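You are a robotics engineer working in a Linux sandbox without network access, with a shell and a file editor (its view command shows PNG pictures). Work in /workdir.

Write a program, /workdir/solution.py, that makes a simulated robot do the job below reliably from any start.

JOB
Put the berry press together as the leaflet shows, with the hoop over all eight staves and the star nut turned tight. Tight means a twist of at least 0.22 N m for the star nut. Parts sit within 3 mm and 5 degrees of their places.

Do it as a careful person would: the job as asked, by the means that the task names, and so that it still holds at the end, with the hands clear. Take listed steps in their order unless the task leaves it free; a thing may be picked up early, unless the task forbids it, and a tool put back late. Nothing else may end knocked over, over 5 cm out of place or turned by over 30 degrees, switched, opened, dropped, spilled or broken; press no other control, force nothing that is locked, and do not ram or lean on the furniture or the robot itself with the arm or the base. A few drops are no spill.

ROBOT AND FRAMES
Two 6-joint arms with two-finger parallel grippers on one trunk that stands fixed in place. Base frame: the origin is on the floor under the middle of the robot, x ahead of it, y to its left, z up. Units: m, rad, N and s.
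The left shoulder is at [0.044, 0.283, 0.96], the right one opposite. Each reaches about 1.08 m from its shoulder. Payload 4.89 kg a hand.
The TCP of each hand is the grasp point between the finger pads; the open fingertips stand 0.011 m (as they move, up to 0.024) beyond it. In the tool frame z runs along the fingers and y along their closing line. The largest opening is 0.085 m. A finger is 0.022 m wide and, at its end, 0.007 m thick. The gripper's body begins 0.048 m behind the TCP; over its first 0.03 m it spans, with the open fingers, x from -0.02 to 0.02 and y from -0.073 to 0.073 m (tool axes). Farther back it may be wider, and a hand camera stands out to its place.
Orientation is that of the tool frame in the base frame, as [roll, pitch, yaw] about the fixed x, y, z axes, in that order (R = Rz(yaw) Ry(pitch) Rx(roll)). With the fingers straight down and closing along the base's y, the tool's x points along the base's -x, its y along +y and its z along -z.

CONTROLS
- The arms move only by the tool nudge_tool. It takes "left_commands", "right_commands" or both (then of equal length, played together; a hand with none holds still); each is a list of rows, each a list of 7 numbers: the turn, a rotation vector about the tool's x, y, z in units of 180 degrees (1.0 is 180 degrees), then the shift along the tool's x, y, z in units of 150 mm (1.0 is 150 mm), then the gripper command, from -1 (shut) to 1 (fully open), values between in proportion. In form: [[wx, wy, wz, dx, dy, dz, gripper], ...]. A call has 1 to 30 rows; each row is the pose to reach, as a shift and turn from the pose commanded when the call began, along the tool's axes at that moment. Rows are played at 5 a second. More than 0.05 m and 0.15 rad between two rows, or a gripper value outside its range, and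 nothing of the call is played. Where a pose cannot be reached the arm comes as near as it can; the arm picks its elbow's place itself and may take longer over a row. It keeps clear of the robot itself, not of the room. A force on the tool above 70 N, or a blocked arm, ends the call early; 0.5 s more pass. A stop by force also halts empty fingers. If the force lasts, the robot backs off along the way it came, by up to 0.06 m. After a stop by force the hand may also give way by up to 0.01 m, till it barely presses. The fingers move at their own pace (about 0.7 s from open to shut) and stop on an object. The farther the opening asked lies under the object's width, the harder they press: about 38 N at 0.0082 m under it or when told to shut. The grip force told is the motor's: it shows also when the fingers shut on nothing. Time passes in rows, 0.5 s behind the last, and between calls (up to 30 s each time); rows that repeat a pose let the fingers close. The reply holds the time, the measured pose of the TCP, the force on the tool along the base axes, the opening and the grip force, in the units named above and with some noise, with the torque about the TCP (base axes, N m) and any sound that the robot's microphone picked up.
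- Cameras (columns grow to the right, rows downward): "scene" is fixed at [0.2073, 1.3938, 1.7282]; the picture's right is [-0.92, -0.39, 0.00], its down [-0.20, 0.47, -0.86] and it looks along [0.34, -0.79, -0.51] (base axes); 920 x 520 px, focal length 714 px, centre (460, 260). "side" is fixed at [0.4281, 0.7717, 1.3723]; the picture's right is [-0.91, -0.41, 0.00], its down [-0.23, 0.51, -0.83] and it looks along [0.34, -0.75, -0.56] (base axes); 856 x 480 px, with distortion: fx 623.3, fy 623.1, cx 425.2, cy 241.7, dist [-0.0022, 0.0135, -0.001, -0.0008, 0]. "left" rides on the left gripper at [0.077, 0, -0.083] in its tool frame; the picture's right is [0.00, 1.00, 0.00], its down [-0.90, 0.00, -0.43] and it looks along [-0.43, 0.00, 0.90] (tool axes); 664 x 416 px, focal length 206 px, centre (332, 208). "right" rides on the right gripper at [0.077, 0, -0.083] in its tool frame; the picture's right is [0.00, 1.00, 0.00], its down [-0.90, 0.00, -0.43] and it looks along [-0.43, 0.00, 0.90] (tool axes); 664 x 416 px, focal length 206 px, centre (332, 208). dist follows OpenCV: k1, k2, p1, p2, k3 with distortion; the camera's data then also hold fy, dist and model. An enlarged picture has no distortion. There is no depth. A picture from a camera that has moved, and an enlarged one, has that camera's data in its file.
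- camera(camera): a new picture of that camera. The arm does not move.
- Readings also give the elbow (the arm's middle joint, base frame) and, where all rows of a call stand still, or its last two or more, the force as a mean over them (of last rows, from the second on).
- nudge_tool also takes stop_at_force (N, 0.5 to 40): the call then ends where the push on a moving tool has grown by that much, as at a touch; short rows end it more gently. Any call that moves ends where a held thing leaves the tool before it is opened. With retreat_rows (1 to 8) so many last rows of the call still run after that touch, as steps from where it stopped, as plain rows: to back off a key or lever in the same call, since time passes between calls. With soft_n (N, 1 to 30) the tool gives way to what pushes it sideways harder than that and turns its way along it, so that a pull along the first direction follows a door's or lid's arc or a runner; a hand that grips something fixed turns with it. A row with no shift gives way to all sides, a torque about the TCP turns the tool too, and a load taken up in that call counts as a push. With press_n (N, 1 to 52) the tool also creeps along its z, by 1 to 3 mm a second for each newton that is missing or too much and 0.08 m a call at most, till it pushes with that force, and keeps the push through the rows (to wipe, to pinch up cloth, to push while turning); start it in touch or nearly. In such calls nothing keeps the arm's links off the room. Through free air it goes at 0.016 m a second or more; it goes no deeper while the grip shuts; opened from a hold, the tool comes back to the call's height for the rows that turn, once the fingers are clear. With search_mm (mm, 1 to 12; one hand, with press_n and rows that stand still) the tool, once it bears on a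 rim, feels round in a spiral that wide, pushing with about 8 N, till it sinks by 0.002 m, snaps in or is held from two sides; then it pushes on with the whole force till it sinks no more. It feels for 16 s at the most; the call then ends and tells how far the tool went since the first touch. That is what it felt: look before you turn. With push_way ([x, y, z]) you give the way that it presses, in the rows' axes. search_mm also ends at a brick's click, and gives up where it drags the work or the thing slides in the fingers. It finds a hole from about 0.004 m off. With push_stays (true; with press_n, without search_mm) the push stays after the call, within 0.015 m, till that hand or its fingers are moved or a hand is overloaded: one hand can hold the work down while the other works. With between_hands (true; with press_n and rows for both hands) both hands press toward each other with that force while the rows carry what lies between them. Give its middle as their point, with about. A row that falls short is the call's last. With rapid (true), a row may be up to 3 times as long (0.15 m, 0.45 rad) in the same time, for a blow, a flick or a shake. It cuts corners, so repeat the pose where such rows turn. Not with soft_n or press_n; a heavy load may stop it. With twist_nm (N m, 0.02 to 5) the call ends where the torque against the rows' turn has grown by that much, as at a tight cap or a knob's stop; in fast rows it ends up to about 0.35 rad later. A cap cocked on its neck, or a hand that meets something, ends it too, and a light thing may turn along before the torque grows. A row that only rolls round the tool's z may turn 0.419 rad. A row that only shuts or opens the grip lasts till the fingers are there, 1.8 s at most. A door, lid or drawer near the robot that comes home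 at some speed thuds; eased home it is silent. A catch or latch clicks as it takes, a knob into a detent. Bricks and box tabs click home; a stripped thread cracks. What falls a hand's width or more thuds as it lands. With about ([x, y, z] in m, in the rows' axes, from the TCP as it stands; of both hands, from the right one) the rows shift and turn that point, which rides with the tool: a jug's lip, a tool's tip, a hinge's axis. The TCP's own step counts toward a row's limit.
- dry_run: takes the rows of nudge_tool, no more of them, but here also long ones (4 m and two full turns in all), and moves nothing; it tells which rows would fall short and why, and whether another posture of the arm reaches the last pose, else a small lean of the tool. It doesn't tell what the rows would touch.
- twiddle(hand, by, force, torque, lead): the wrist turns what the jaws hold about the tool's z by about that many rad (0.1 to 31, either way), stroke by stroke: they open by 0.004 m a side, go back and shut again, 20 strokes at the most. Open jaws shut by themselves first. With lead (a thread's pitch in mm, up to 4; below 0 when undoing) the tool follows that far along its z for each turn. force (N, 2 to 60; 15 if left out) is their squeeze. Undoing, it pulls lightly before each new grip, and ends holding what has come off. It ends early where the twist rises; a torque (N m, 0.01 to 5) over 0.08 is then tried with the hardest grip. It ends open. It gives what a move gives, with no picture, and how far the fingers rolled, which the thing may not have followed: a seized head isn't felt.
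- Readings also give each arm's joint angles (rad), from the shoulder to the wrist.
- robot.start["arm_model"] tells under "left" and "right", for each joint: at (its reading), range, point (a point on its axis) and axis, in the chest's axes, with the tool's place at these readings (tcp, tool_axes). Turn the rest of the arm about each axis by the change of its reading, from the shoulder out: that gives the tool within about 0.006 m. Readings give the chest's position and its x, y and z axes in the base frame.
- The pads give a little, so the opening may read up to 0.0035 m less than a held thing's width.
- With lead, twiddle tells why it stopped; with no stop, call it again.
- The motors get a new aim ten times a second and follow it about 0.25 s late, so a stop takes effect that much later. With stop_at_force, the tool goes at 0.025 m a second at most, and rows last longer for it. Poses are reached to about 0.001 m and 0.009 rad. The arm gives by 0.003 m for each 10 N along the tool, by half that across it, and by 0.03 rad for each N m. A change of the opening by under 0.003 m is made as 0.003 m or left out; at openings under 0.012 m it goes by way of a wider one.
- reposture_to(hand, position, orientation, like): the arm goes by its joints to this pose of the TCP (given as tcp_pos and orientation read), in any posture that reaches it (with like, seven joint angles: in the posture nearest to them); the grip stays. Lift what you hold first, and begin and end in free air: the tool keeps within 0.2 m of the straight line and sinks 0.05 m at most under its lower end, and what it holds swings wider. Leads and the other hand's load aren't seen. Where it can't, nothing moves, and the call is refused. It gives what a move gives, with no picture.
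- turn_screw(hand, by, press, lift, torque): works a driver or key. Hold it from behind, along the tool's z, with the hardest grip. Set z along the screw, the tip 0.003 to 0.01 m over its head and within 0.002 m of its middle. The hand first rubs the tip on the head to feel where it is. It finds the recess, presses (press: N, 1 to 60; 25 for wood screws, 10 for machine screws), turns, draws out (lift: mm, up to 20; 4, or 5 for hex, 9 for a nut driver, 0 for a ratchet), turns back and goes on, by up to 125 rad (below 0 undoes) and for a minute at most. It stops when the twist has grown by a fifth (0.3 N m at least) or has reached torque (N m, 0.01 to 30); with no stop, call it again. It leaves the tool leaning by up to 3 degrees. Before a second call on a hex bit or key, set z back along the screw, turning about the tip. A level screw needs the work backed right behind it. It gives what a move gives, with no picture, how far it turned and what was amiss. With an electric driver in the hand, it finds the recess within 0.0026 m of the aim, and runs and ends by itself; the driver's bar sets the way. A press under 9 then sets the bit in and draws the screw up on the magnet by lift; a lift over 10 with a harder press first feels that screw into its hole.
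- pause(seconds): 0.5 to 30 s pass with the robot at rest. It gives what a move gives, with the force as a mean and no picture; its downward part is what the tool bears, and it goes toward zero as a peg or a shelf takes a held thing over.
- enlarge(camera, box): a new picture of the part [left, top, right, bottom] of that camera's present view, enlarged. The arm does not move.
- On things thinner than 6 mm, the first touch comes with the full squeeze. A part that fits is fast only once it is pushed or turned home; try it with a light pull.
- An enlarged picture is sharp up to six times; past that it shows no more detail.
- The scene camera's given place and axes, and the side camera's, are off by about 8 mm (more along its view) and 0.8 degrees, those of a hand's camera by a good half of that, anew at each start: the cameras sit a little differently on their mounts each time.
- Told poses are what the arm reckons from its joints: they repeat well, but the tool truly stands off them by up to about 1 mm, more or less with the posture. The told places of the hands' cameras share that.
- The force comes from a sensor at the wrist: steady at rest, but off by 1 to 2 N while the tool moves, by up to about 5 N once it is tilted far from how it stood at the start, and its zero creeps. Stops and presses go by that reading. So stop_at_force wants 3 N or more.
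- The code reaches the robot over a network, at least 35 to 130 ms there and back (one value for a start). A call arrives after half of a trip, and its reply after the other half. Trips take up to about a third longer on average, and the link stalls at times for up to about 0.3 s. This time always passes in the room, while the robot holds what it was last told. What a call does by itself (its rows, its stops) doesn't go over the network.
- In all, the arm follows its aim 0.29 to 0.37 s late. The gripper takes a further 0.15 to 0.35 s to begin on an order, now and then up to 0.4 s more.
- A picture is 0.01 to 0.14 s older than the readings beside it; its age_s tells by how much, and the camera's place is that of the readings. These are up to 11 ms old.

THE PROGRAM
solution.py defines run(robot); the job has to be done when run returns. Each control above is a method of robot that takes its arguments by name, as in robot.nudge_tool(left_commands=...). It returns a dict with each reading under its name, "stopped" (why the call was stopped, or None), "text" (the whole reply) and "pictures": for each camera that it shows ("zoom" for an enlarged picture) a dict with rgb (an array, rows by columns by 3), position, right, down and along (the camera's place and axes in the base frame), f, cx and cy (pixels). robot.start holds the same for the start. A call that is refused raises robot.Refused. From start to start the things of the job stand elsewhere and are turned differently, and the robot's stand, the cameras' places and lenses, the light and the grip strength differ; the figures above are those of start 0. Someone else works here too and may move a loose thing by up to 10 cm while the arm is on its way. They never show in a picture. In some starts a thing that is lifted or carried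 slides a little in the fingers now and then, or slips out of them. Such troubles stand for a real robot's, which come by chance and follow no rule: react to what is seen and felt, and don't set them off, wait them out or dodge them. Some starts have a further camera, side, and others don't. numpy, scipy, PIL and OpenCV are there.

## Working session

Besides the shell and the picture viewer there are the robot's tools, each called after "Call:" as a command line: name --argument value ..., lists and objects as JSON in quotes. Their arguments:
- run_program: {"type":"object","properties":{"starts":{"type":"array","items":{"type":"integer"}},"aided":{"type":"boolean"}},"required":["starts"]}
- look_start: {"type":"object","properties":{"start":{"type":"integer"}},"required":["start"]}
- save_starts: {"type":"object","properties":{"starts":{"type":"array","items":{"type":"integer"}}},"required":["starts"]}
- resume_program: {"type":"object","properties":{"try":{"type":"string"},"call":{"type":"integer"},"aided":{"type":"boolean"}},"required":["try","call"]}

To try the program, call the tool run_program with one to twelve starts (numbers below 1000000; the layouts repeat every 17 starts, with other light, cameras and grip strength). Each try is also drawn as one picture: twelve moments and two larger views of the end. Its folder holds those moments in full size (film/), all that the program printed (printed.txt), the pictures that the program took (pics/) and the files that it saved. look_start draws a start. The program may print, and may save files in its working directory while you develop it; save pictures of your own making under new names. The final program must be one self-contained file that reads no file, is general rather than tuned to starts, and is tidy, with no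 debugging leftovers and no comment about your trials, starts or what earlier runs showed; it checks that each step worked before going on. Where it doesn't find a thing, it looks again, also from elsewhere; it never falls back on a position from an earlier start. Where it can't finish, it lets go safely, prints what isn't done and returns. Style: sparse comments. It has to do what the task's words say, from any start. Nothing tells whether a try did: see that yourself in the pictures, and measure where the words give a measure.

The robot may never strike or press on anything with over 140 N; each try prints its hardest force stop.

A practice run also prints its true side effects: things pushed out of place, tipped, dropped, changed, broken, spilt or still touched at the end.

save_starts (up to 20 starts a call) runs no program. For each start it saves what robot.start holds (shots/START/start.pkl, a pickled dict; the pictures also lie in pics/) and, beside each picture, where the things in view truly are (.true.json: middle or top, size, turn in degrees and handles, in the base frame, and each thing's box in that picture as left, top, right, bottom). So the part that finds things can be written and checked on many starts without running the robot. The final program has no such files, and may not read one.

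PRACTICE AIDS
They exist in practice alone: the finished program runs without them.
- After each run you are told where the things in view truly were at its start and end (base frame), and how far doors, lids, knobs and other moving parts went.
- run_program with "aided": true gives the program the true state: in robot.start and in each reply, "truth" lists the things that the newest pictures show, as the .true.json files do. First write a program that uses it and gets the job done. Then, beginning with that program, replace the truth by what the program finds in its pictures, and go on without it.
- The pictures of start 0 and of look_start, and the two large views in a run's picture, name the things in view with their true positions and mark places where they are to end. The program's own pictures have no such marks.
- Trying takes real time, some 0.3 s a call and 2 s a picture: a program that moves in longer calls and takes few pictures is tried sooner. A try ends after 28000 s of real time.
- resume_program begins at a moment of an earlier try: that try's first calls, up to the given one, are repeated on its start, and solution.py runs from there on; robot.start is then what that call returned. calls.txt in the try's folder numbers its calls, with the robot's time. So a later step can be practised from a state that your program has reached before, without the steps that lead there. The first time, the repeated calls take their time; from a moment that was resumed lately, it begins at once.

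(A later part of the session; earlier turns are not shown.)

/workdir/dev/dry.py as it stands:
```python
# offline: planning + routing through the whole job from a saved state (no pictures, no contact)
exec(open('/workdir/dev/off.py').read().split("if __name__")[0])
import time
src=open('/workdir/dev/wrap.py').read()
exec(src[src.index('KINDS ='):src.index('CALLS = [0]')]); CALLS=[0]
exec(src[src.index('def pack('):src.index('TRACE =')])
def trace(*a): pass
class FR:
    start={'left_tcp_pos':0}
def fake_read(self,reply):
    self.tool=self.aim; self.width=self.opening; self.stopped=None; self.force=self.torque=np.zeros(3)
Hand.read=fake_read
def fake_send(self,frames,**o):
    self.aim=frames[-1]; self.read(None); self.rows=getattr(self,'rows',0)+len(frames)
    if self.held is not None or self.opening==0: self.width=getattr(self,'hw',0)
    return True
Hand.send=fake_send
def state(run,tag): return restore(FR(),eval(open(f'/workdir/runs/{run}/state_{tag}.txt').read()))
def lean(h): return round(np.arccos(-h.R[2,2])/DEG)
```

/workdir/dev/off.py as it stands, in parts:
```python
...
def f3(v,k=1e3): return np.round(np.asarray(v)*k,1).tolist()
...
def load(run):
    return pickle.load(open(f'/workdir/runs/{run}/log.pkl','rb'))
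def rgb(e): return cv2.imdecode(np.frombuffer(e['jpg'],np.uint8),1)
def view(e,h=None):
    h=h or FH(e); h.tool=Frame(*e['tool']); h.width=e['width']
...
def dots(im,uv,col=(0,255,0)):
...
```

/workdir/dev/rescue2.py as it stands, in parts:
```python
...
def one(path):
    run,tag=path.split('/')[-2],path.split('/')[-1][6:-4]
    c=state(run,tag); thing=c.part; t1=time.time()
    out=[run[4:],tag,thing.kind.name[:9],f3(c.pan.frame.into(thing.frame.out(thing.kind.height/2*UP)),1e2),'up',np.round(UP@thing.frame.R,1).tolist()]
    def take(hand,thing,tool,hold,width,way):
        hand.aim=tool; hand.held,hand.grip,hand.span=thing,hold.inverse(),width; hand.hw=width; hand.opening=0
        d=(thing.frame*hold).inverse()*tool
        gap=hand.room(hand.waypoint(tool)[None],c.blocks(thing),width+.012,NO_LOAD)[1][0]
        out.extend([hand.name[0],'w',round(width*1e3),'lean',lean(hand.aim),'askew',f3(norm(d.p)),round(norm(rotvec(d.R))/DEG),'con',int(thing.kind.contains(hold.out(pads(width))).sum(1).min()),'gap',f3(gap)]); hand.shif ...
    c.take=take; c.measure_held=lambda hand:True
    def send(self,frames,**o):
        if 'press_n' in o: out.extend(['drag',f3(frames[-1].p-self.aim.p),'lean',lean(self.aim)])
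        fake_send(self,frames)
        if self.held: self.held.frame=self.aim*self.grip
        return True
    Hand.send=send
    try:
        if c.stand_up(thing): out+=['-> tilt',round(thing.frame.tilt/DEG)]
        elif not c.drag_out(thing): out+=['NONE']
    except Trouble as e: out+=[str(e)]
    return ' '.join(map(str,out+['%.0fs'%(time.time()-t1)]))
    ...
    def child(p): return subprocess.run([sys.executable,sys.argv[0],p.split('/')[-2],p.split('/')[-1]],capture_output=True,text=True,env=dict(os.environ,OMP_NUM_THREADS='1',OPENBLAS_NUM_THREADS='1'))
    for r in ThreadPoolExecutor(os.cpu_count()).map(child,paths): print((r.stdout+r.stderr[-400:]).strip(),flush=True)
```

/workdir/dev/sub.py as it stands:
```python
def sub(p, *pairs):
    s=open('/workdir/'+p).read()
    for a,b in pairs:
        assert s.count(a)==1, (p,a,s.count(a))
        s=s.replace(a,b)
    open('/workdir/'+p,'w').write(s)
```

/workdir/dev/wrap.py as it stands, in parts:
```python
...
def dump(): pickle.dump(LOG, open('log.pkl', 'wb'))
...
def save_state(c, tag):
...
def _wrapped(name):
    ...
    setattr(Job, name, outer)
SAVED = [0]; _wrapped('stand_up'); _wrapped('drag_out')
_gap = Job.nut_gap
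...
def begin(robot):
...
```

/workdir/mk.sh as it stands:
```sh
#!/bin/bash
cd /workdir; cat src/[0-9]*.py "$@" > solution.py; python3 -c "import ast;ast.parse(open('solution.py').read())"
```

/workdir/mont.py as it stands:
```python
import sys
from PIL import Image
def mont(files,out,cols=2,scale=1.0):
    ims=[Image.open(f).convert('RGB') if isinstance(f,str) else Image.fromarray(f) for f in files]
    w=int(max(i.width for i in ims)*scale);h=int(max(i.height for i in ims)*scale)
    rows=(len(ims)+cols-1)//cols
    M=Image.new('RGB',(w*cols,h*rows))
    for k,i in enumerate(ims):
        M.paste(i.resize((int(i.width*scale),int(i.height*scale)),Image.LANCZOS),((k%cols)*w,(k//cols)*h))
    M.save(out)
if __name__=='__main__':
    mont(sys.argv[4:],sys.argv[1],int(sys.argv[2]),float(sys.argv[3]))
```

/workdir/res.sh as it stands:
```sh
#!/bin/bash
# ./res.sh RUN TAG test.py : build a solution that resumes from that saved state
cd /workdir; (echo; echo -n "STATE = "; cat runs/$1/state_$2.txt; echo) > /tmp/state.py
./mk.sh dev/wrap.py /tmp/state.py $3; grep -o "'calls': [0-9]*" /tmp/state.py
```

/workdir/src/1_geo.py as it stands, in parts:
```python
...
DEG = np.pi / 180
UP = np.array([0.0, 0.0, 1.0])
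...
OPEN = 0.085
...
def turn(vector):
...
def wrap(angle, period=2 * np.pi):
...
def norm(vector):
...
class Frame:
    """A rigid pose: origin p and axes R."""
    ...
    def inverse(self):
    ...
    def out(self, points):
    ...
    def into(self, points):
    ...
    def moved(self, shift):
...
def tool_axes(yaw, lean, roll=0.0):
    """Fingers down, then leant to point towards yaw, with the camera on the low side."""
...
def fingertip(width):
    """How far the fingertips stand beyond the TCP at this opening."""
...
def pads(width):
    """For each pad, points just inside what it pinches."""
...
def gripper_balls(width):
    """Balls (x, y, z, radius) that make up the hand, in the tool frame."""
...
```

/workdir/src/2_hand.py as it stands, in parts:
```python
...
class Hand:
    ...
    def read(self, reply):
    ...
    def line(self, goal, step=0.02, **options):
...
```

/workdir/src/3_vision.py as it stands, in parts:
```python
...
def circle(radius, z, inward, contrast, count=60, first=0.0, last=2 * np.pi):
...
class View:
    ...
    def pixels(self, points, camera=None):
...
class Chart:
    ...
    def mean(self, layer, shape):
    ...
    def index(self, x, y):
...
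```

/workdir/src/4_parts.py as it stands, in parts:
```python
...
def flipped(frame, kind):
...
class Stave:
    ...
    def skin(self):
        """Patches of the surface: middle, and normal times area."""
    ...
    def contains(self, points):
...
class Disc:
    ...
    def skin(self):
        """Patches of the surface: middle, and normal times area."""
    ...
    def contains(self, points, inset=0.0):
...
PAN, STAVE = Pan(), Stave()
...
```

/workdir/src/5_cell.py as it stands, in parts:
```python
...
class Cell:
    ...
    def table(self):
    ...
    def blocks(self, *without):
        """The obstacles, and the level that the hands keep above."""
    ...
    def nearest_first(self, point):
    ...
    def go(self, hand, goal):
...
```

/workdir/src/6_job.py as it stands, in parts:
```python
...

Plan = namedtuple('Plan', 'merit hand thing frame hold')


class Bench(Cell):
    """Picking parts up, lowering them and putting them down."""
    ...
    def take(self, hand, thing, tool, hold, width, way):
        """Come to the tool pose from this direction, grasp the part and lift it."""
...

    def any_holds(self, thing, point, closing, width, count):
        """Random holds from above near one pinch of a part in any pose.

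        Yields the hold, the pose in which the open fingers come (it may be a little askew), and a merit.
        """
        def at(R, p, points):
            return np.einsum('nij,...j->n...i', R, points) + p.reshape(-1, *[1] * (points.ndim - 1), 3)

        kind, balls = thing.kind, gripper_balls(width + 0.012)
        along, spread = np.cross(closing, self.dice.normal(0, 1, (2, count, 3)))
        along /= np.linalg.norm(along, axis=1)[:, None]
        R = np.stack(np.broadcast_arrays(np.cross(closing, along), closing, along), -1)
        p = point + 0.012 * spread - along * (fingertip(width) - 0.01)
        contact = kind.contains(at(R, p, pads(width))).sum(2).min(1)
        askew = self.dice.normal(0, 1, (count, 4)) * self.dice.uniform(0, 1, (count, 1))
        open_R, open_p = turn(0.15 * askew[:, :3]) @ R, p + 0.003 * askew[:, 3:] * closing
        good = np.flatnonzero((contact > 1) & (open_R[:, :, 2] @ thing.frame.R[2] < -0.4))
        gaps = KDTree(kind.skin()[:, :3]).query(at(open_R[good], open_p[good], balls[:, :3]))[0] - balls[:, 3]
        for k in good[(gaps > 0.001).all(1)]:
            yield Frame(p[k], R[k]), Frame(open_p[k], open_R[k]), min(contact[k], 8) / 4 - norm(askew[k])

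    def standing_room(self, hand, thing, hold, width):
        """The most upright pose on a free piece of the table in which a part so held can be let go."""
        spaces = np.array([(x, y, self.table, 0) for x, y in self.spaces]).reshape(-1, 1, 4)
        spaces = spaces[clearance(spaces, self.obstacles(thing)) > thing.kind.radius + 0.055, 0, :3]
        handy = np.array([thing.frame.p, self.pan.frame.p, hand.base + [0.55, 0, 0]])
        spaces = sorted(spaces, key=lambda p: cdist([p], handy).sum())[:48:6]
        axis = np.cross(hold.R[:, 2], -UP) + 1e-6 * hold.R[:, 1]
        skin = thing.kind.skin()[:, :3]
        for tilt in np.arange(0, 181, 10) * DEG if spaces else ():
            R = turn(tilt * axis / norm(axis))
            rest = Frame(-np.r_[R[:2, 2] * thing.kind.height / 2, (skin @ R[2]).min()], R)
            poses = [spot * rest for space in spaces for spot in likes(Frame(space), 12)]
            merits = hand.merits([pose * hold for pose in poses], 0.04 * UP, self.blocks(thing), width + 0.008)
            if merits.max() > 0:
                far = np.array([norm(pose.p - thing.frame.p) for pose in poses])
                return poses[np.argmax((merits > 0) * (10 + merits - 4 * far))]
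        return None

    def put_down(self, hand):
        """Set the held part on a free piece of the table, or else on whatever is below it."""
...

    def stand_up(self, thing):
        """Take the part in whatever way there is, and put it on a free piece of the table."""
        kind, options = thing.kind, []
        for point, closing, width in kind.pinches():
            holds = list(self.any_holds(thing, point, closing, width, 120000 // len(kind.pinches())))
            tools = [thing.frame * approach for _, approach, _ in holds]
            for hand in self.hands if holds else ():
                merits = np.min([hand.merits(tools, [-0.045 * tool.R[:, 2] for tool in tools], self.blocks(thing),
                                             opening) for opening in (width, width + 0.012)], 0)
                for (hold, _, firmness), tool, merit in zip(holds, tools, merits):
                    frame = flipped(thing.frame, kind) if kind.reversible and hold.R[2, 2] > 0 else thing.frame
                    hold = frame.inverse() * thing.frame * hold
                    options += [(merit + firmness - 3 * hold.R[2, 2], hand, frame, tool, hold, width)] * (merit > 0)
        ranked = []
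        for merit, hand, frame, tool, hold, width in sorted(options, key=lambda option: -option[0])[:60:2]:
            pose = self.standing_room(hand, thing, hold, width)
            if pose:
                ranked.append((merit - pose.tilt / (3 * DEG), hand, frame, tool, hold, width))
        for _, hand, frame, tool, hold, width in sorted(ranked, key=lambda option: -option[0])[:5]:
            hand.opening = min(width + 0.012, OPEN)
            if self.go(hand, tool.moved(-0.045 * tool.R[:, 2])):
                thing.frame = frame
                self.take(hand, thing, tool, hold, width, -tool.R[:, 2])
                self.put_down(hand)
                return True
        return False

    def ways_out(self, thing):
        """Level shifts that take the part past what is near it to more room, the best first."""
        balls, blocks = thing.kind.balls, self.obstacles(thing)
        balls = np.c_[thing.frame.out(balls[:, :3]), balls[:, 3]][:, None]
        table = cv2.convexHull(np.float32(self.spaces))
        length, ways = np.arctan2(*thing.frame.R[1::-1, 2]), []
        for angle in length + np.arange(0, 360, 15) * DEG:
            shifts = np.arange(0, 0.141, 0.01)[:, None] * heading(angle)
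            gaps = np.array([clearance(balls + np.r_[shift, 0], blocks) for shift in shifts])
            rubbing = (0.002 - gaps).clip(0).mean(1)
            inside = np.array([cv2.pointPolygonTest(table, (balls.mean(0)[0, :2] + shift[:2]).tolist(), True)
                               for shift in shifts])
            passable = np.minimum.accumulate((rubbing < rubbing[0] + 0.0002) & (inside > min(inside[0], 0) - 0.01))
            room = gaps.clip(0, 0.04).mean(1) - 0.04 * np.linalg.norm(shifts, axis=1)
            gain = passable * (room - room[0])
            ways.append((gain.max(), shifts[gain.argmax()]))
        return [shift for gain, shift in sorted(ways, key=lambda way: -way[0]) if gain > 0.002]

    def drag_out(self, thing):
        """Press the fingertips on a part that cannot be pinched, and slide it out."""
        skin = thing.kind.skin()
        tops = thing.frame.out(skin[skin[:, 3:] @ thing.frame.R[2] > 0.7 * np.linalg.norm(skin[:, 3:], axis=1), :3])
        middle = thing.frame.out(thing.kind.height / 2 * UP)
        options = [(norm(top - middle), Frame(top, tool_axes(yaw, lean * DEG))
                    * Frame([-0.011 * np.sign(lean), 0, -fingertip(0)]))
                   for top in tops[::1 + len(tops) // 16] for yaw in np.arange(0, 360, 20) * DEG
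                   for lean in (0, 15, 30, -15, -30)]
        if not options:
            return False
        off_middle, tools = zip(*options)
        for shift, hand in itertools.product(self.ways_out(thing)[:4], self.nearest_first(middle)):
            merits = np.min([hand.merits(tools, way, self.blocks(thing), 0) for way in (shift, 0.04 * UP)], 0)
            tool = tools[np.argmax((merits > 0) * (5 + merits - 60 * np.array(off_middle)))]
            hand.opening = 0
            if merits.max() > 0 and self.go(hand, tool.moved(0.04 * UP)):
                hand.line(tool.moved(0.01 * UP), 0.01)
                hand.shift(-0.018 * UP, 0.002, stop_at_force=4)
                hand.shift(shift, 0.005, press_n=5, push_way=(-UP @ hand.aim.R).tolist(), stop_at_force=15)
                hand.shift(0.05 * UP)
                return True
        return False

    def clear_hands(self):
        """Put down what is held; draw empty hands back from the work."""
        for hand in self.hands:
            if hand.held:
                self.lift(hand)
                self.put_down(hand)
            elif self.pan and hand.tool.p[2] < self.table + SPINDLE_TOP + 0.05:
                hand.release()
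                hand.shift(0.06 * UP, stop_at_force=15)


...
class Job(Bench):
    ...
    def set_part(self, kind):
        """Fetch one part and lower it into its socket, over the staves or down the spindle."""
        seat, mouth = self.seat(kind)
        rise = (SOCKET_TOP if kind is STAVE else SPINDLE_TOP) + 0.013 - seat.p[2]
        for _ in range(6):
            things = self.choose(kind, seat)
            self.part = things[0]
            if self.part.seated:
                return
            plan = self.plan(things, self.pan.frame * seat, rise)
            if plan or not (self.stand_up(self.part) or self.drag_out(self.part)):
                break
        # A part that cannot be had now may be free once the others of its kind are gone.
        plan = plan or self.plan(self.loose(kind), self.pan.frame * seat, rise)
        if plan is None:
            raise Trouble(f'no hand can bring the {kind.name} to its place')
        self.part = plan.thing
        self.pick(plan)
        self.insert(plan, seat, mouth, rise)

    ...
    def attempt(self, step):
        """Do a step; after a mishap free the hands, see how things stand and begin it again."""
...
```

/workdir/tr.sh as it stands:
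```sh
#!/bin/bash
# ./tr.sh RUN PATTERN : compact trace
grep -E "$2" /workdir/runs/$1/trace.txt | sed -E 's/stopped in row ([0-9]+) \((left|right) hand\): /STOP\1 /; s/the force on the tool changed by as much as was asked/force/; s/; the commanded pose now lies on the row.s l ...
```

```bash
cd /workdir && python3 - <<'E'
exec(open('dev/sub.py').read())
s=open('src/6_job.py').read()
a=s.index("    def any_holds("); b=s.index("    def standing_room(")
s=s[:a]+'''    def any_grasps(self, thing, point, closing, width, count):
        """Random grasps from above near one pinch of a part in any pose; the fingers may come a little askew."""
        kind, balls = thing.kind, gripper_balls(width + PLAY)
        along, spread = np.cross(closing, self.dice.normal(0, 1, (2, count, 3)))
        along /= np.linalg.norm(along, axis=1)[:, None]
        R = np.stack(np.broadcast_arrays(np.cross(closing, along), closing, along), -1)
        p = point + 0.012 * spread - along * (fingertip(width) - 0.01)
        contact = kind.contains(np.einsum('nij,smj->smni', R, pads(width)) + p).sum(1).min(0)
        askew = self.dice.normal(0, 1, (count, 4)) * self.dice.uniform(0, 1, (count, 1))
        open_R, open_p = turn(0.15 * askew[:, :3]) @ R, p + 0.003 * askew[:, 3:] * closing
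        good = np.flatnonzero((contact > 1) & (open_R[:, :, 2] @ thing.frame.R[2] < -0.4))
        gaps, _ = KDTree(kind.skin()[:, :3]).query(np.einsum('nij,mj->nmi', open_R[good], balls[:, :3])
                                                   + open_p[good, None])
        good = good[(gaps > balls[:, 3] + 0.001).all(1)]
        tools = [thing.frame * Frame(open_p[k], open_R[k]) for k in good]
        for hand in self.hands if tools else ():
            merits = np.min([hand.merits(tools, [-0.045 * tool.R[:, 2] for tool in tools], self.blocks(thing), opening)
                             for opening in (width, width + PLAY)], 0)
            for k, tool, merit in itertools.compress(zip(good, tools, merits), merits > 0):
                frame = flipped(thing.frame, kind) if kind.reversible and R[k, 2, 2] > 0 else thing.frame
                hold = frame.inverse() * thing.frame * Frame(p[k], R[k])
                merit += min(contact[k], 8) / 4 - norm(askew[k]) - 3 * hold.R[2, 2]
                yield Grasp(merit, hand, frame, hold, tool, width)

'''+s[b:]
a=s.index("    def stand_up("); b=s.index("    def ways_out(")
s=s[:a]+'''    def stand_up(self, thing):
        """Take the part in whatever way there is, and put it on a free piece of the table."""
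        pinches, ranked = thing.kind.pinches(), []
        grasps = [grasp for pinch in pinches for grasp in self.any_grasps(thing, *pinch, 120000 // len(pinches))]
        for grasp in sorted(grasps, key=lambda grasp: -grasp.merit)[:30]:
            pose = self.standing_room(grasp.hand, thing, grasp.hold, grasp.width)
            if pose:
                ranked.append(grasp._replace(merit=grasp.merit - pose.tilt / (3 * DEG)))
        for _, hand, frame, hold, tool, width in sorted(ranked, key=lambda grasp: -grasp.merit)[:5]:
            hand.opening = min(width + PLAY, OPEN)
            if self.go(hand, tool.moved(-0.045 * tool.R[:, 2])):
                thing.frame = frame
                self.take(hand, thing, tool, hold, width, -tool.R[:, 2])
                self.put_down(hand)
                return True
        return False

'''+s[b:]
s=s.replace("Plan = namedtuple('Plan', 'merit hand thing frame hold')\n","Plan = namedtuple('Plan', 'merit hand thing frame hold')\nGrasp = namedtuple('Grasp', 'merit hand frame hold tool width')\nPLAY = 0.012\n")
open('src/6_job.py','w').write(s)
E
sed -i 's/r.stderr\[-400:\]/r.stderr[-90:]/' dev/rescue2.py
python3 dev/rescue2.py '021_start25' 'up22' 2>&1 | tail -5
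```

```text
start25 stand_up22 oak stave [0.5, 6.8, 6.4] up [-0.0, 1.0, 0.2] l w 8 lean 25 askew 1.3 17 con 10 gap 2.3 -> tilt 75 22s
```

```bash
cd /workdir && time (python3 dev/rescue2.py '021_start2[5-8]'; python3 dev/rescue2.py '021_start37') 2>&1 | sed 's/oak stave //; s/stand_up//; s/start//'
```

```text
25 1 [8.1, 13.5, 0.2] up [1.0, -0.0, 0.0] l w 36 lean 12 askew 0.4 0 con 3 gap 1.3 -> tilt 10 20s
25 10 [0.7, 6.9, 6.5] up [0.3, 0.9, 0.2] l w 8 lean 66 askew 1.0 5 con 7 gap 1.0 -> tilt 0 17s
25 12 [0.5, 6.8, 6.3] up [-0.1, -1.0, 0.2] l w 8 lean 60 askew 0.0 0 con 9 gap 1.8 -> tilt 0 16s
25 14 [0.4, 6.8, 6.4] up [-0.0, -1.0, 0.2] l w 8 lean 60 askew 0.0 0 con 9 gap 2.7 -> tilt 0 15s
25 16 [0.4, 6.8, 6.3] up [-0.0, -1.0, 0.2] l w 8 lean 60 askew 0.0 0 con 9 gap 3.2 -> tilt 0 16s
25 18 [0.3, 6.8, 6.4] up [-0.0, -1.0, 0.2] l w 8 lean 60 askew 0.0 0 con 9 gap 3.7 -> tilt 0 15s
25 2 [3.8, 37.0, 0.2] up [1.0, 0.0, 0.0] l w 36 lean 37 askew 0.0 1 con 2 gap 2.9 -> tilt 0 17s
25 20 [0.2, 6.9, 6.4] up [-0.0, -1.0, 0.2] l w 8 lean 30 askew 1.4 4 con 3 gap 1.6 -> tilt 0 15s
25 22 [0.5, 6.8, 6.4] up [-0.0, 1.0, 0.2] l w 8 lean 25 askew 1.3 17 con 10 gap 2.3 -> tilt 75 21s
25 24 [0.3, 6.8, 6.4] up [0.0, 1.0, 0.2] r w 8 lean 43 askew 1.3 9 con 2 gap 2.8 -> tilt 0 21s
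25 26 [0.2, 6.9, 6.5] up [0.0, 1.0, 0.2] l w 8 lean 23 askew 1.3 17 con 10 gap 2.4 -> tilt 0 15s
25 3 [4.9, 33.8, 0.2] up [-1.0, -0.0, 0.0] l w 36 lean 64 askew 0.1 0 con 2 gap 2.9 -> tilt 0 16s
25 4 [-14.9, 10.3, 0.3] up [-1.0, -0.0, 0.0] l w 36 lean 56 askew 0.3 1 con 3 gap 1.6 -> tilt 0 16s
25 5 [-11.6, 8.2, 0.2] up [-1.0, 0.0, 0.0] r w 36 lean 19 askew 2.9 2 con 2 gap 1.3 -> tilt 0 16s
25 7 [-15.4, 5.7, 0.2] up [1.0, -0.0, 0.0] r w 36 lean 50 askew 0.5 2 con 2 gap 2.4 -> tilt 0 16s
25 8 [0.8, 6.7, 6.5] up [-0.2, -1.0, 0.2] l w 8 lean 64 askew 0.6 3 con 7 gap 3.4 -> tilt 0 15s
26 1 [-6.5, -19.4, 1.4] up [1.0, -0.0, 0.2] l w 36 lean 50 askew 0.1 1 con 8 gap 2.4 -> tilt 0 16s
26 10 [-7.1, 11.5, 0.5] up [1.0, 0.1, 0.0] l w 36 lean 10 askew 0.8 2 con 5 gap 2.3 -> tilt 30 16s
26 12 [-7.1, 11.5, 0.6] up [1.0, 0.2, 0.0] r w 36 lean 10 askew 0.0 0 con 3 gap 2.3 -> tilt 20 18s
26 14 [-0.1, -3.0, 6.9] up [0.7, -0.7, 0.3] r w 8 lean 47 askew 0.0 0 con 3 gap 1.8 -> tilt 0 39s
26 16 [-0.1, -3.0, 6.8] up [-0.8, 0.6, 0.2] r w 8 lean 47 askew 0.4 8 con 4 gap 1.8 -> tilt 0 41s
26 18 [-1.1, -3.0, 6.4] up [0.9, -0.3, 0.2] r w 36 lean 17 askew 0.4 6 con 2 gap 1.4 -> tilt 0 28s
26 2 [-1.8, 15.5, 4.9] up [0.2, -0.0, 1.0] r w 8 lean 13 askew 0.3 2 con 8 gap 4.4 -> tilt 0 25s
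26 4 [-6.9, 11.7, 0.6] up [-1.0, -0.1, 0.0] l w 36 lean 7 askew 0.4 1 con 5 gap 1.2 -> tilt 20 17s
26 6 [-6.9, 11.6, 0.5] up [-1.0, -0.1, 0.0] l w 36 lean 7 askew 0.4 1 con 5 gap 1.7 -> tilt 20 17s
26 8 [-7.1, 11.5, 0.6] up [-1.0, -0.1, 0.0] r w 36 lean 7 askew 1.6 5 con 5 gap 2.5 -> tilt 87 27s
28 1 [-2.7, 15.6, 2.0] up [-0.8, -0.6, 0.0] r w 36 lean 42 askew 1.1 5 con 2 gap 1.1 -> tilt 89 39s
28 3 [-4.0, 13.6, 3.3] up [1.0, 0.3, 0.0] l w 36 lean 62 askew 0.0 0 con 5 gap 1.1 -> tilt 0 28s
28 4 [7.5, 36.9, 0.4] up [-1.0, 0.0, 0.0] l w 36 lean 52 askew 0.0 0 con 3 gap 1.3 -> tilt 0 26s
28 5 [-2.8, 15.6, 2.0] up [-0.8, -0.6, 0.0] r w 36 lean 42 askew 1.1 5 con 2 gap 1.9 -> tilt 0 29s
37 1 [3.7, 4.3, 8.2] up [-0.5, -0.0, 0.9] l w 8 lean 44 askew 0.1 1 con 8 gap 18.7 -> tilt 0 24s
37 2 [-6.2, 15.3, 2.9] up [-1.0, 0.0, 0.0] l w 36 lean 58 askew 0.3 1 con 7 gap 3.5 -> tilt 0 18s
37 3 [-8.3, 5.2, 1.8] up [-0.6, -0.8, 0.1] NONE 31s
37 5 [-8.3, 5.1, 1.8] up [-0.6, -0.8, 0.1] NONE 31s
real	6m19.879s
user	12m7.092s
sys	0m12.926s
```

```bash
cd /workdir && grep -E "RESCUE" runs/021_start26/trace.txt | awk '{printf "%s%s=%s ",$2,$3,$4}'; echo; ./tr.sh 021_start26 "drag_out t" 230 | sed -n '1,9p'; ./tr.sh 021_start25 "drag_out t" 230 | sed -n '6,9p'
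```

```text
stand_up1=True stand_up2=False drag_out3=True stand_up4=False drag_out5=True stand_up6=False drag_out7=True stand_up8=False drag_out9=True stand_up10=False drag_out11=True stand_up12=False drag_out13=True stand_up14=False drag_out15=True stand_up16=False drag_out17=True stand_up18=False drag_out19=False 
```

```bash
cd /workdir && ./tr.sh 021_start26 "drag_out" 250 | grep -v RESCUE | sed -n '5,16p'; ./tr.sh 021_start25 "drag_out" 250 | grep -v RESCUE | sed -n '10,14p'
```

```text
168 l drag_out/_dropping_send t 358.7 n 12 at [458.9,20.3,835.3] err [0.2,0.3,-23.0] [0.01,-0.05,-0.04] F [-0.3,1.2,0.0] T [-0.15,-0.06,0.02] w 0.0 {'press_n': 5,'saf': 15} NOT OK 
169 l drag_out/_dropping_send t 360.1 n 4 at [459.1,20.5,885.5] err [0.2,0.2,0.2] [-0.0,-0.0,0.0] F [-0.2,1.1,0.0] T [-0.15,-0.04,0.01] w 0.0 
182 l drag_out/_dropping_send t 390.2 n 10 at [493.4,74.2,815.1] err [0.2,-0.2,-0.5] [0.02,-0.03,0.09] F [0.0,-1.1,0.9] T [0.14,-0.02,-0.02] w 0.0 
183 l drag_out/_dropping_send t 391.7 n 4 at [493.2,74.3,785.9] err [0.0,-0.1,0.3] [0.02,-0.03,0.09] F [0.6,-1.0,1.0] T [0.13,0.07,0.01] w 0.0 
184 l drag_out/_dropping_send t 393.8 n 11 at [493.1,74.6,776.3] err [-0.1,0.2,8.7] [0.02,-0.03,0.09] F [0.7,-0.9,1.4] T [0.09,0.07,0.02] w 0.0 {'saf': 4} STOP8 force NOT OK 
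185 l drag_out/_dropping_send t 398.2 n 19 at [408.2,43.5,765.5] err [-0.4,-0.0,-10.8] [-0.0,-0.0,0.0] F [-0.4,-1.6,2.9] T [0.12,0.12,0.01] w 0.0 {'press_n': 5,'saf': 15} NOT OK 
186 l drag_out/_dropping_send t 399.7 n 4 at [408.3,44.0,814.6] err [0.1,0.5,-0.9] [-0.0,-0.0,0.11] F [0.2,-0.8,0.2] T [0.12,0.02,-0.02] w 0.0 
199 l drag_out/_dropping_send t 430.1 n 7 at [492.6,73.5,815.3] err [0.2,-0.2,0.1] [0.2,-0.05,0.07] F [0.4,-1.1,0.8] T [0.15,0.04,0.01] w 0.0 
200 l drag_out/_dropping_send t 431.8 n 5 at [492.6,73.9,785.0] err [0.2,0.2,-0.2] [0.2,-0.05,0.07] F [0.2,-0.9,1.0] T [0.11,0.02,0.0] w 0.0 
201 l drag_out/_dropping_send t 433.7 n 11 at [492.2,73.7,776.4] err [-0.3,-0.1,9.3] [0.14,-0.04,0.05] F [-0.1,-1.1,1.6] T [0.13,-0.02,-0.01] w 0.0 {'saf': 4} STOP7 force NOT OK 
202 l drag_out/_dropping_send t 438.2 n 19 at [408.2,42.4,765.9] err [0.3,0.2,-10.5] [-0.31,0.12,0.05] F [0.9,-0.7,0.7] T [0.1,0.12,0.02] w 0.0 {'press_n': 5,'saf': 15} NOT OK 
203 l drag_out/_dropping_send t 439.6 n 4 at [407.8,42.6,815.8] err [-0.4,0.2,-0.1] [0.0,0.0,0.0] F [0.7,-1.2,0.6] T [0.16,0.07,0.0] w 0.0 
543 l drag_out/_dropping_send t 1148.5 n 4 at [660.0,87.8,866.5] err [-0.6,-0.2,0.0] [-0.0,-0.0,0.0] F [-0.4,-1.0,-1.1] T [0.12,-0.16,0.03] w 0.0 
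556 l drag_out/_dropping_send t 1177.9 n 12 at [726.4,66.7,881.3] err [0.2,0.1,0.6] [-0.16,0.09,-0.02] F [-0.3,-0.7,0.5] T [0.13,-0.07,0.05] w 0.0 
557 l drag_out/_dropping_send t 1179.6 n 5 at [726.4,66.3,850.8] err [0.2,-0.3,0.1] [-0.18,0.04,-0.13] F [0.1,-0.9,0.3] T [0.14,-0.01,0.05] w 0.0 
558 l drag_out/_dropping_send t 1181.7 n 11 at [726.3,66.5,841.9] err [0.0,-0.0,9.2] [-0.12,0.03,-0.09] F [-0.4,-0.6,0.6] T [0.15,-0.06,0.05] w 0.0 {'saf': 4} STOP8 force NOT OK 
559 l drag_out/_dropping_send t 1185.1 n 14 at [659.0,86.8,817.8] err [-0.2,0.3,-24.1] [-0.02,-0.05,0.0] F [0.5,-1.3,0.2] T [0.18,0.02,0.06] w 0.0 {'press_n': 5,'saf': 15} NOT OK 
```

```bash
cd /workdir && python3 - <<'E'
exec(open('dev/sub.py').read())
s=open('src/6_job.py').read()
a=s.index("    def drag_out("); b=s.index("    def clear_hands(")
s=s[:a]+'''    def push_out(self, thing, count=1500):
        """Push a part that cannot be pinched into the open, with the shut fingers."""
        skin, middle = thing.kind.skin(), thing.frame.out(thing.kind.height / 2 * UP)
        points, normals = thing.frame.out(skin[:, :3]), skin[:, 3:] @ thing.frame.R.T
        for shift, hand in itertools.product(self.ways_out(thing)[:6], self.nearest_first(middle)):
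            way = shift / norm(shift)
            tips = self.dice.choice(points[normals @ way < -0.5 * np.linalg.norm(normals, axis=1)], count)
            tips -= self.dice.uniform(0.01, 0.025, (count, 1)) * way + self.dice.uniform(0, 0.004, (count, 1)) * UP
            axes = tool_axes(self.dice.uniform(0, 2 * np.pi, count), *self.dice.uniform(-0.6, 0.6, (2, count)))
            tools = [Frame(tip - fingertip(0) * R[:, 2], R) for tip, R in zip(tips, axes)]
            merits = np.minimum(hand.merits(tools, 0.04 * UP, self.blocks(), 0),
                                hand.merits(tools, shift, self.blocks(thing), 0))
            tool = tools[np.argmax((merits > 0) * (9 + merits - 100 * abs((tips - middle) @ np.cross(UP, way))))]
            hand.opening = 0
            if merits.max() > 0 and self.go(hand, tool.moved(0.04 * UP)):
                if hand.line(tool, 0.005, stop_at_force=5):
                    hand.shift(shift, 0.005, stop_at_force=6)
                hand.shift(0.05 * UP)
                return True
        return False

'''+s[b:]
s=s.replace("self.drag_out(","self.push_out(")
open('src/6_job.py','w').write(s)
sub('dev/wrap.py',("_wrapped('drag_out')","_wrapped('push_out')"))
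sub('dev/rescue2.py',("if 'press_n' in o: out.extend(['drag',","if o.get('stop_at_force')==6: out.extend(['push',"),
("if c.stand_up(thing):","if not os.environ.get('PUSH') and c.stand_up(thing):"),("c.drag_out","c.push_out"))
E
(PUSH=1 python3 dev/rescue2.py '021_start37' 'up[35]'; PUSH=1 python3 dev/rescue2.py '021_start26' 'up(4|8|18)\.';  PUSH=1 python3 dev/rescue2.py '021_start25' 'up(1|5)\.'; ls runs/019_start22/state_s* runs/020*/state*) 2>&1 | sed 's/oak stave //; s/stand_up//; s/start//'
```

```text
37 3 [-8.3, 5.2, 1.8] up [-0.6, -0.8, 0.1] push [-68.4, -14.9, 0.0] lean 31 11s
37 5 [-8.3, 5.1, 1.8] up [-0.6, -0.8, 0.1] push [-68.4, -14.9, 0.0] lean 34 11s
26 18 [-1.1, -3.0, 6.4] up [0.9, -0.3, 0.2] NONE 0s
26 4 [-6.9, 11.7, 0.6] up [-1.0, -0.1, 0.0] push [-84.5, -31.1, 0.0] lean 11 2s
26 8 [-7.1, 11.5, 0.6] up [-1.0, -0.1, 0.0] push [-74.9, -28.0, 0.0] lean 11 2s
25 1 [8.1, 13.5, 0.2] up [1.0, -0.0, 0.0] NONE 27s
25 5 [-11.6, 8.2, 0.2] up [-1.0, 0.0, 0.0] push [-43.0, -25.5, 0.0] lean 13 1s
ls: cannot access 'runs/019_22/state_s*': No such file or directory
runs/020_22/state_drag_out2.txt
runs/020_22/state_1.txt
runs/020_22/state_3.txt
```

```bash
cd /workdir && cat > dev/t_a.py <<'E'
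def run(robot):
    c = begin(robot)
    for h in c.hands: h.aim, h.opening = h.tool, h.width
    part, first = c.part, [True]
    def step():
        if first[0]: c.part, first[0] = part, False
        c.set_part(part.kind)
    try: c.attempt(step); print('ok')
    except Exception: traceback.print_exc(file=sys.stdout, limit=-2); save_state(c, 'fail')
    dump()
E
./res.sh 021_start37 stand_up3 dev/t_a.py; for s in "26 4" "26 18" "25 8" "28 1"; do set -- $s; grep -o "'calls': [0-9]*" runs/021_start$1/state_stand_up$2.txt; done
```

```text
'calls': 341
'calls': 181
'calls': 349
'calls': 538
'calls': 119
```

Call:
resume_program --try "021_start37" --call 341

```text
start 37: the program ran to its end; ended at 753 s after 28 calls; force stops 0; side effects: none; picture: runs/023_start37/film.png
truly, at the start (base frame, m): oak stave middle [0.567, 0.39, 0.79], turned -90.0 degrees; oak stave middle [0.613, 0.39, 0.79], turned -90.0 degrees; oak stave middle [0.659, 0.39, 0.79], turned -90.0 degrees; oak stave middle [0.705, 0.39, 0.79], turned -90.0 degrees; oak stave middle [0.567, 0.32, 0.79], turned -90.0 degrees; oak stave middle [0.613, 0.32, 0.79], turned -90.0 degrees; oak stave middle [0.659, 0.32, 0.79], turned -90.0 degrees; oak stave middle [0.705, 0.32, 0.79], turned -90.0 degrees; drain plate middle [0.539, 0.524, 0.751], turned -37.0 degrees; basket hoop middle [0.698, -0.096, 0.75], turned 145.0 degrees; pressing plate middle [0.706, 0.583, 0.771], turned 18.0 degrees; oak block middle [0.481, -0.17, 0.75], turned -97.0 degrees; oak block middle [0.522, -0.357, 0.75], turned 127.0 degrees; thrust collar middle [0.679, -0.232, 0.748], turned -93.0 degrees; star nut middle [0.682, -0.328, 0.752], turned 71.0 degrees; press pan middle [0.655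, 0.15, 0.839], turned -90.0 degrees
truly, at the end (base frame, m): oak stave middle [0.666, 0.094, 0.825], turned 0.0 degrees; oak stave middle [0.722, 0.15, 0.825], turned -90.0 degrees; oak stave middle [0.705, 0.19, 0.825], turned -45.0 degrees; oak stave middle [0.705, 0.11, 0.825], turned 45.0 degrees; oak stave middle [0.626, 0.111, 0.825], turned 135.0 degrees; oak stave middle [0.666, 0.206, 0.825], turned -180.0 degrees; oak stave middle [0.586, 0.199, 0.749], turned 132.0 degrees; oak stave middle [0.626, 0.19, 0.825], turned 45.0 degrees; drain plate middle [0.666, 0.15, 0.791], turned -97.0 degrees; basket hoop middle [0.698, -0.096, 0.75], turned 145.0 degrees; pressing plate middle [0.706, 0.583, 0.771], turned 18.0 degrees; oak block middle [0.481, -0.17, 0.75], turned -97.0 degrees; oak block middle [0.522, -0.357, 0.75], turned 127.0 degrees; thrust collar middle [0.679, -0.232, 0.748], turned -93.0 degrees; star nut middle [0.682, -0.328, 0.752], turned 71.0 degrees; press pan middle [0.655, 0.15, 0.839], turned -90.0 degrees
ok
```

```bash
cd /workdir && grep -E "RESCUE|FOUND|push_out" runs/023_start37/trace.txt | cut -c1-220; python3 - <<'E'
exec(open('/workdir/dev/off.py').read().split("if __name__")[0])
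L=load('021_start37')
ims=[]
for n in (111,112,113):
    e=L[n]; im=rgb(e).copy()
    best=min(e['fits'],key=lambda f:norm(Frame(*f['out']).out(.045*UP)-[.5826,.2017,.7576]))
    big=cv2.resize(im,None,fx=3,fy=3,interpolation=cv2.INTER_CUBIC); dots(big,best['uv']*3)
    c=(best['uv'].mean(0)*3).astype(int); ims.append(big[max(c[1]-250,0):max(c[1]-250,0)+500,c[0]-300:c[0]+300])
for f in L[111]['fits']: F=Frame(*f['out']); print(round(f['q'],2),f3(F.out(.045*UP)),np.round(UP@F.R,2))
mont(ims,'/tmp/m.png',3,1)
E
```

```text
   FOUND oak stave [585.5, 199.3, 750.1] tilt 90 pic 5
   RESCUE stand_up 1 False
   RESCUE push_out 2 False
0.48 [583.1, 201.4, 757.0] [-0.68  0.73 -0.06]
0.48 [584.0, 199.9, 754.2] [ 0.8  0.6 -0. ]
0.48 [583.2, 201.4, 756.8] [0.69 0.73 0.07]
0.49 [582.6, 201.6, 757.4] [ 0.63 -0.77 -0.05]
0.47 [584.1, 199.9, 754.1] [-0.8 -0.6 -0. ]
0.52 [582.6, 201.7, 757.6] [-0.63 -0.78  0.05]
0.47 [582.6, 201.7, 757.7] [-0.63  0.77 -0.06]
0.45 [582.6, 202.0, 758.4] [-0.63 -0.77  0.09]
0.45 [584.1, 199.7, 753.4] [0.82 0.58 0.01]
0.53 [585.2, 199.5, 750.2] [-0.89 -0.45  0.01]
0.46 [583.9, 200.2, 754.9] [ 0.78 -0.63  0.02]
0.52 [582.6, 201.7, 757.5] [-0.63 -0.78  0.05]
0.4 [626.7, 188.6, 824.8] [-0.02 -0.    1.  ]
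```

View /tmp/m.png

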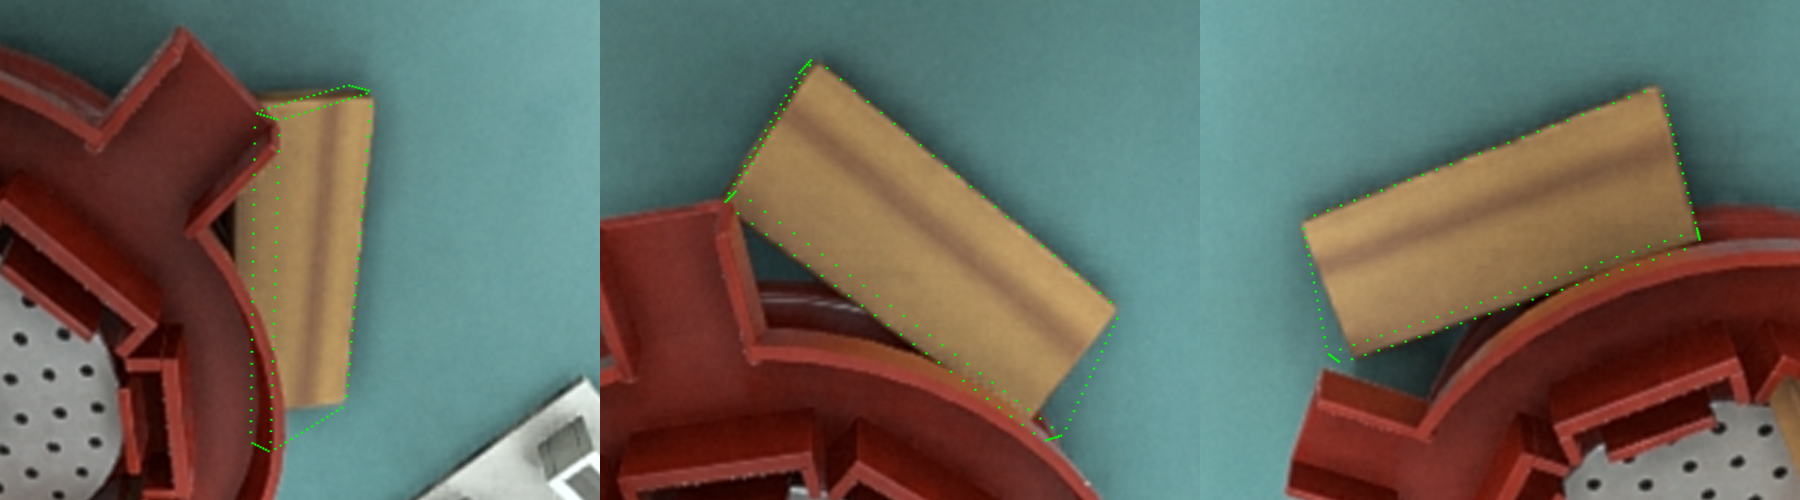

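```bash
cd /workdir && python3 - <<'E'
exec(open('/workdir/dev/off.py').read().split("if __name__")[0])
L=load('021_start37')
st=eval(open('runs/021_start37/state_0.txt').read()); pan=Frame(*st['things'][0][1])
ims=[]
# the most slanted views of the pan
def slant(e):
    c=(Frame(*e['tool'])*Frame(*e['mount'])).p-pan.p; return np.hypot(*c[:2])/c[2]
for n in [n for n in sorted(range(len(L)),key=lambda n:-slant(L[n])) if L[n]['caller'] in('<listcomp>','calibrate','views_of','survey')][:40]:
    v=view(L[n]); uv=v.pixels(pan.out(PAN.outline))
    if (uv<0).any() or (uv>v.size).any() or np.ptp(uv[:,0])<150: continue
    im=cv2.resize(np.uint8((rgb(L[n])/255.)**.6*255),None,fx=3,fy=3,interpolation=cv2.INTER_CUBIC)
    for r,z,col in ((.09,.036,(0,255,0)),(.08,0,(255,255,0)),(.08,.008,(0,255,255))):
        dots(im,v.pixels(pan.out(circle(r,z,1,0,90)[:,:3]))*3,col)
    a,b=((uv.min(0)-20)*3).astype(int).clip(0),((uv.max(0)+20)*3).astype(int)
    ims.append(cv2.resize(im[a[1]:b[1],a[0]:b[0]],(900,700))); print(n,round(slant(L[n]),2))
    if len(ims)==2: break
mont(ims,'/tmp/m.png',2,1)
E
```

```text
6 0.83
12 0.82
```

View /tmp/m.png

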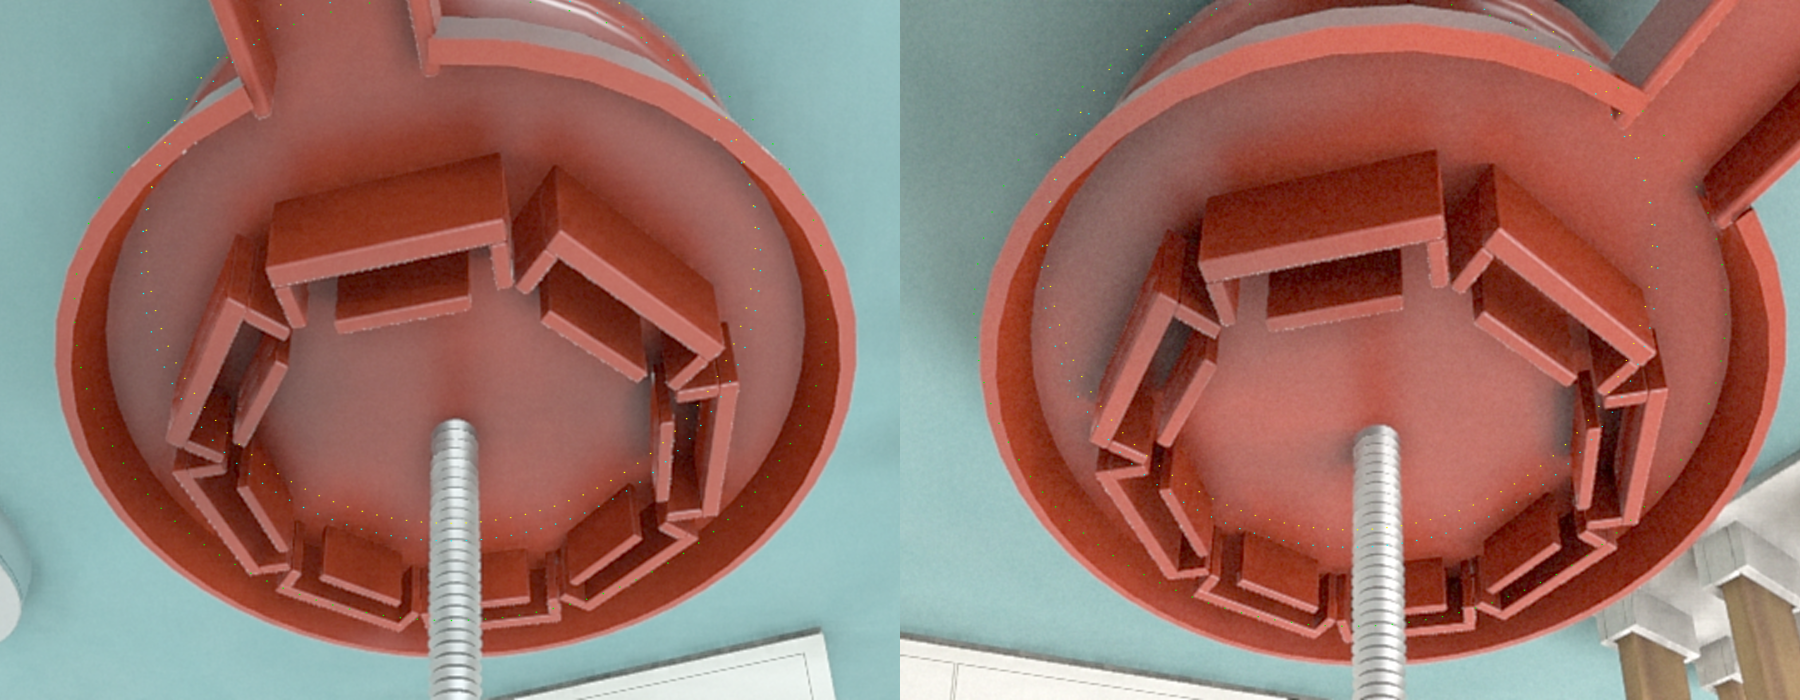

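```bash
cd /workdir && python3 - <<'E'
exec(open('/workdir/dev/off.py').read().split("if __name__")[0])
ims=[]; cand=[]
for run in ('021_start37','021_start25','021_start26','021_start28'):
    L=load(run); st=eval(open(f'runs/{run}/state_0.txt').read()); pan=Frame(*st['things'][0][1])
    for n,e in enumerate(L):
        cam=Frame(*e['tool'])*Frame(*e['mount']); c=cam.p-pan.p; s=np.hypot(*c[:2])/(c[2]-.02)
        if s<.9 or np.hypot(*c[:2])>.35: continue
        q=cam.into(pan.out(np.array([*(c[:2]/norm(c[:2])*.08),.02]))); uv=q[:2]/q[2]*e['f']+[e['cx'],e['cy']]
        if q[2]>0 and 40<uv[0]<600 and 30<uv[1]<380: cand.append((s,run,n,uv,e,pan))
for s,run,n,uv,e,pan in sorted(cand,key=lambda c:-c[0])[:12:3]:
    v=view(e); im=cv2.resize(np.uint8((rgb(e)/255.)**.6*255),None,fx=4,fy=4,interpolation=cv2.INTER_CUBIC)
    for r,z,col in ((.09,.036,(0,255,0)),(.078,0,(255,255,0)),(.078,.008,(0,255,255))):
        for u in v.pixels(pan.out(circle(r,z,1,0,90)[:,:3]))*4: cv2.circle(im,tuple((u-.5).clip(-9,9999).astype(int).tolist()),2,col,-1)
    a=((uv*4)-[400,300]).clip(0).astype(int); ims.append(cv2.resize(im[a[1]:a[1]+600,a[0]:a[0]+800],(800,600))); print(run,n,round(s,2))
mont(ims,'/tmp/m.png',2,1)
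E
```

```text
021_start25 126 8.79
021_start25 110 1.91
021_start28 87 1.87
021_start28 137 1.84
```

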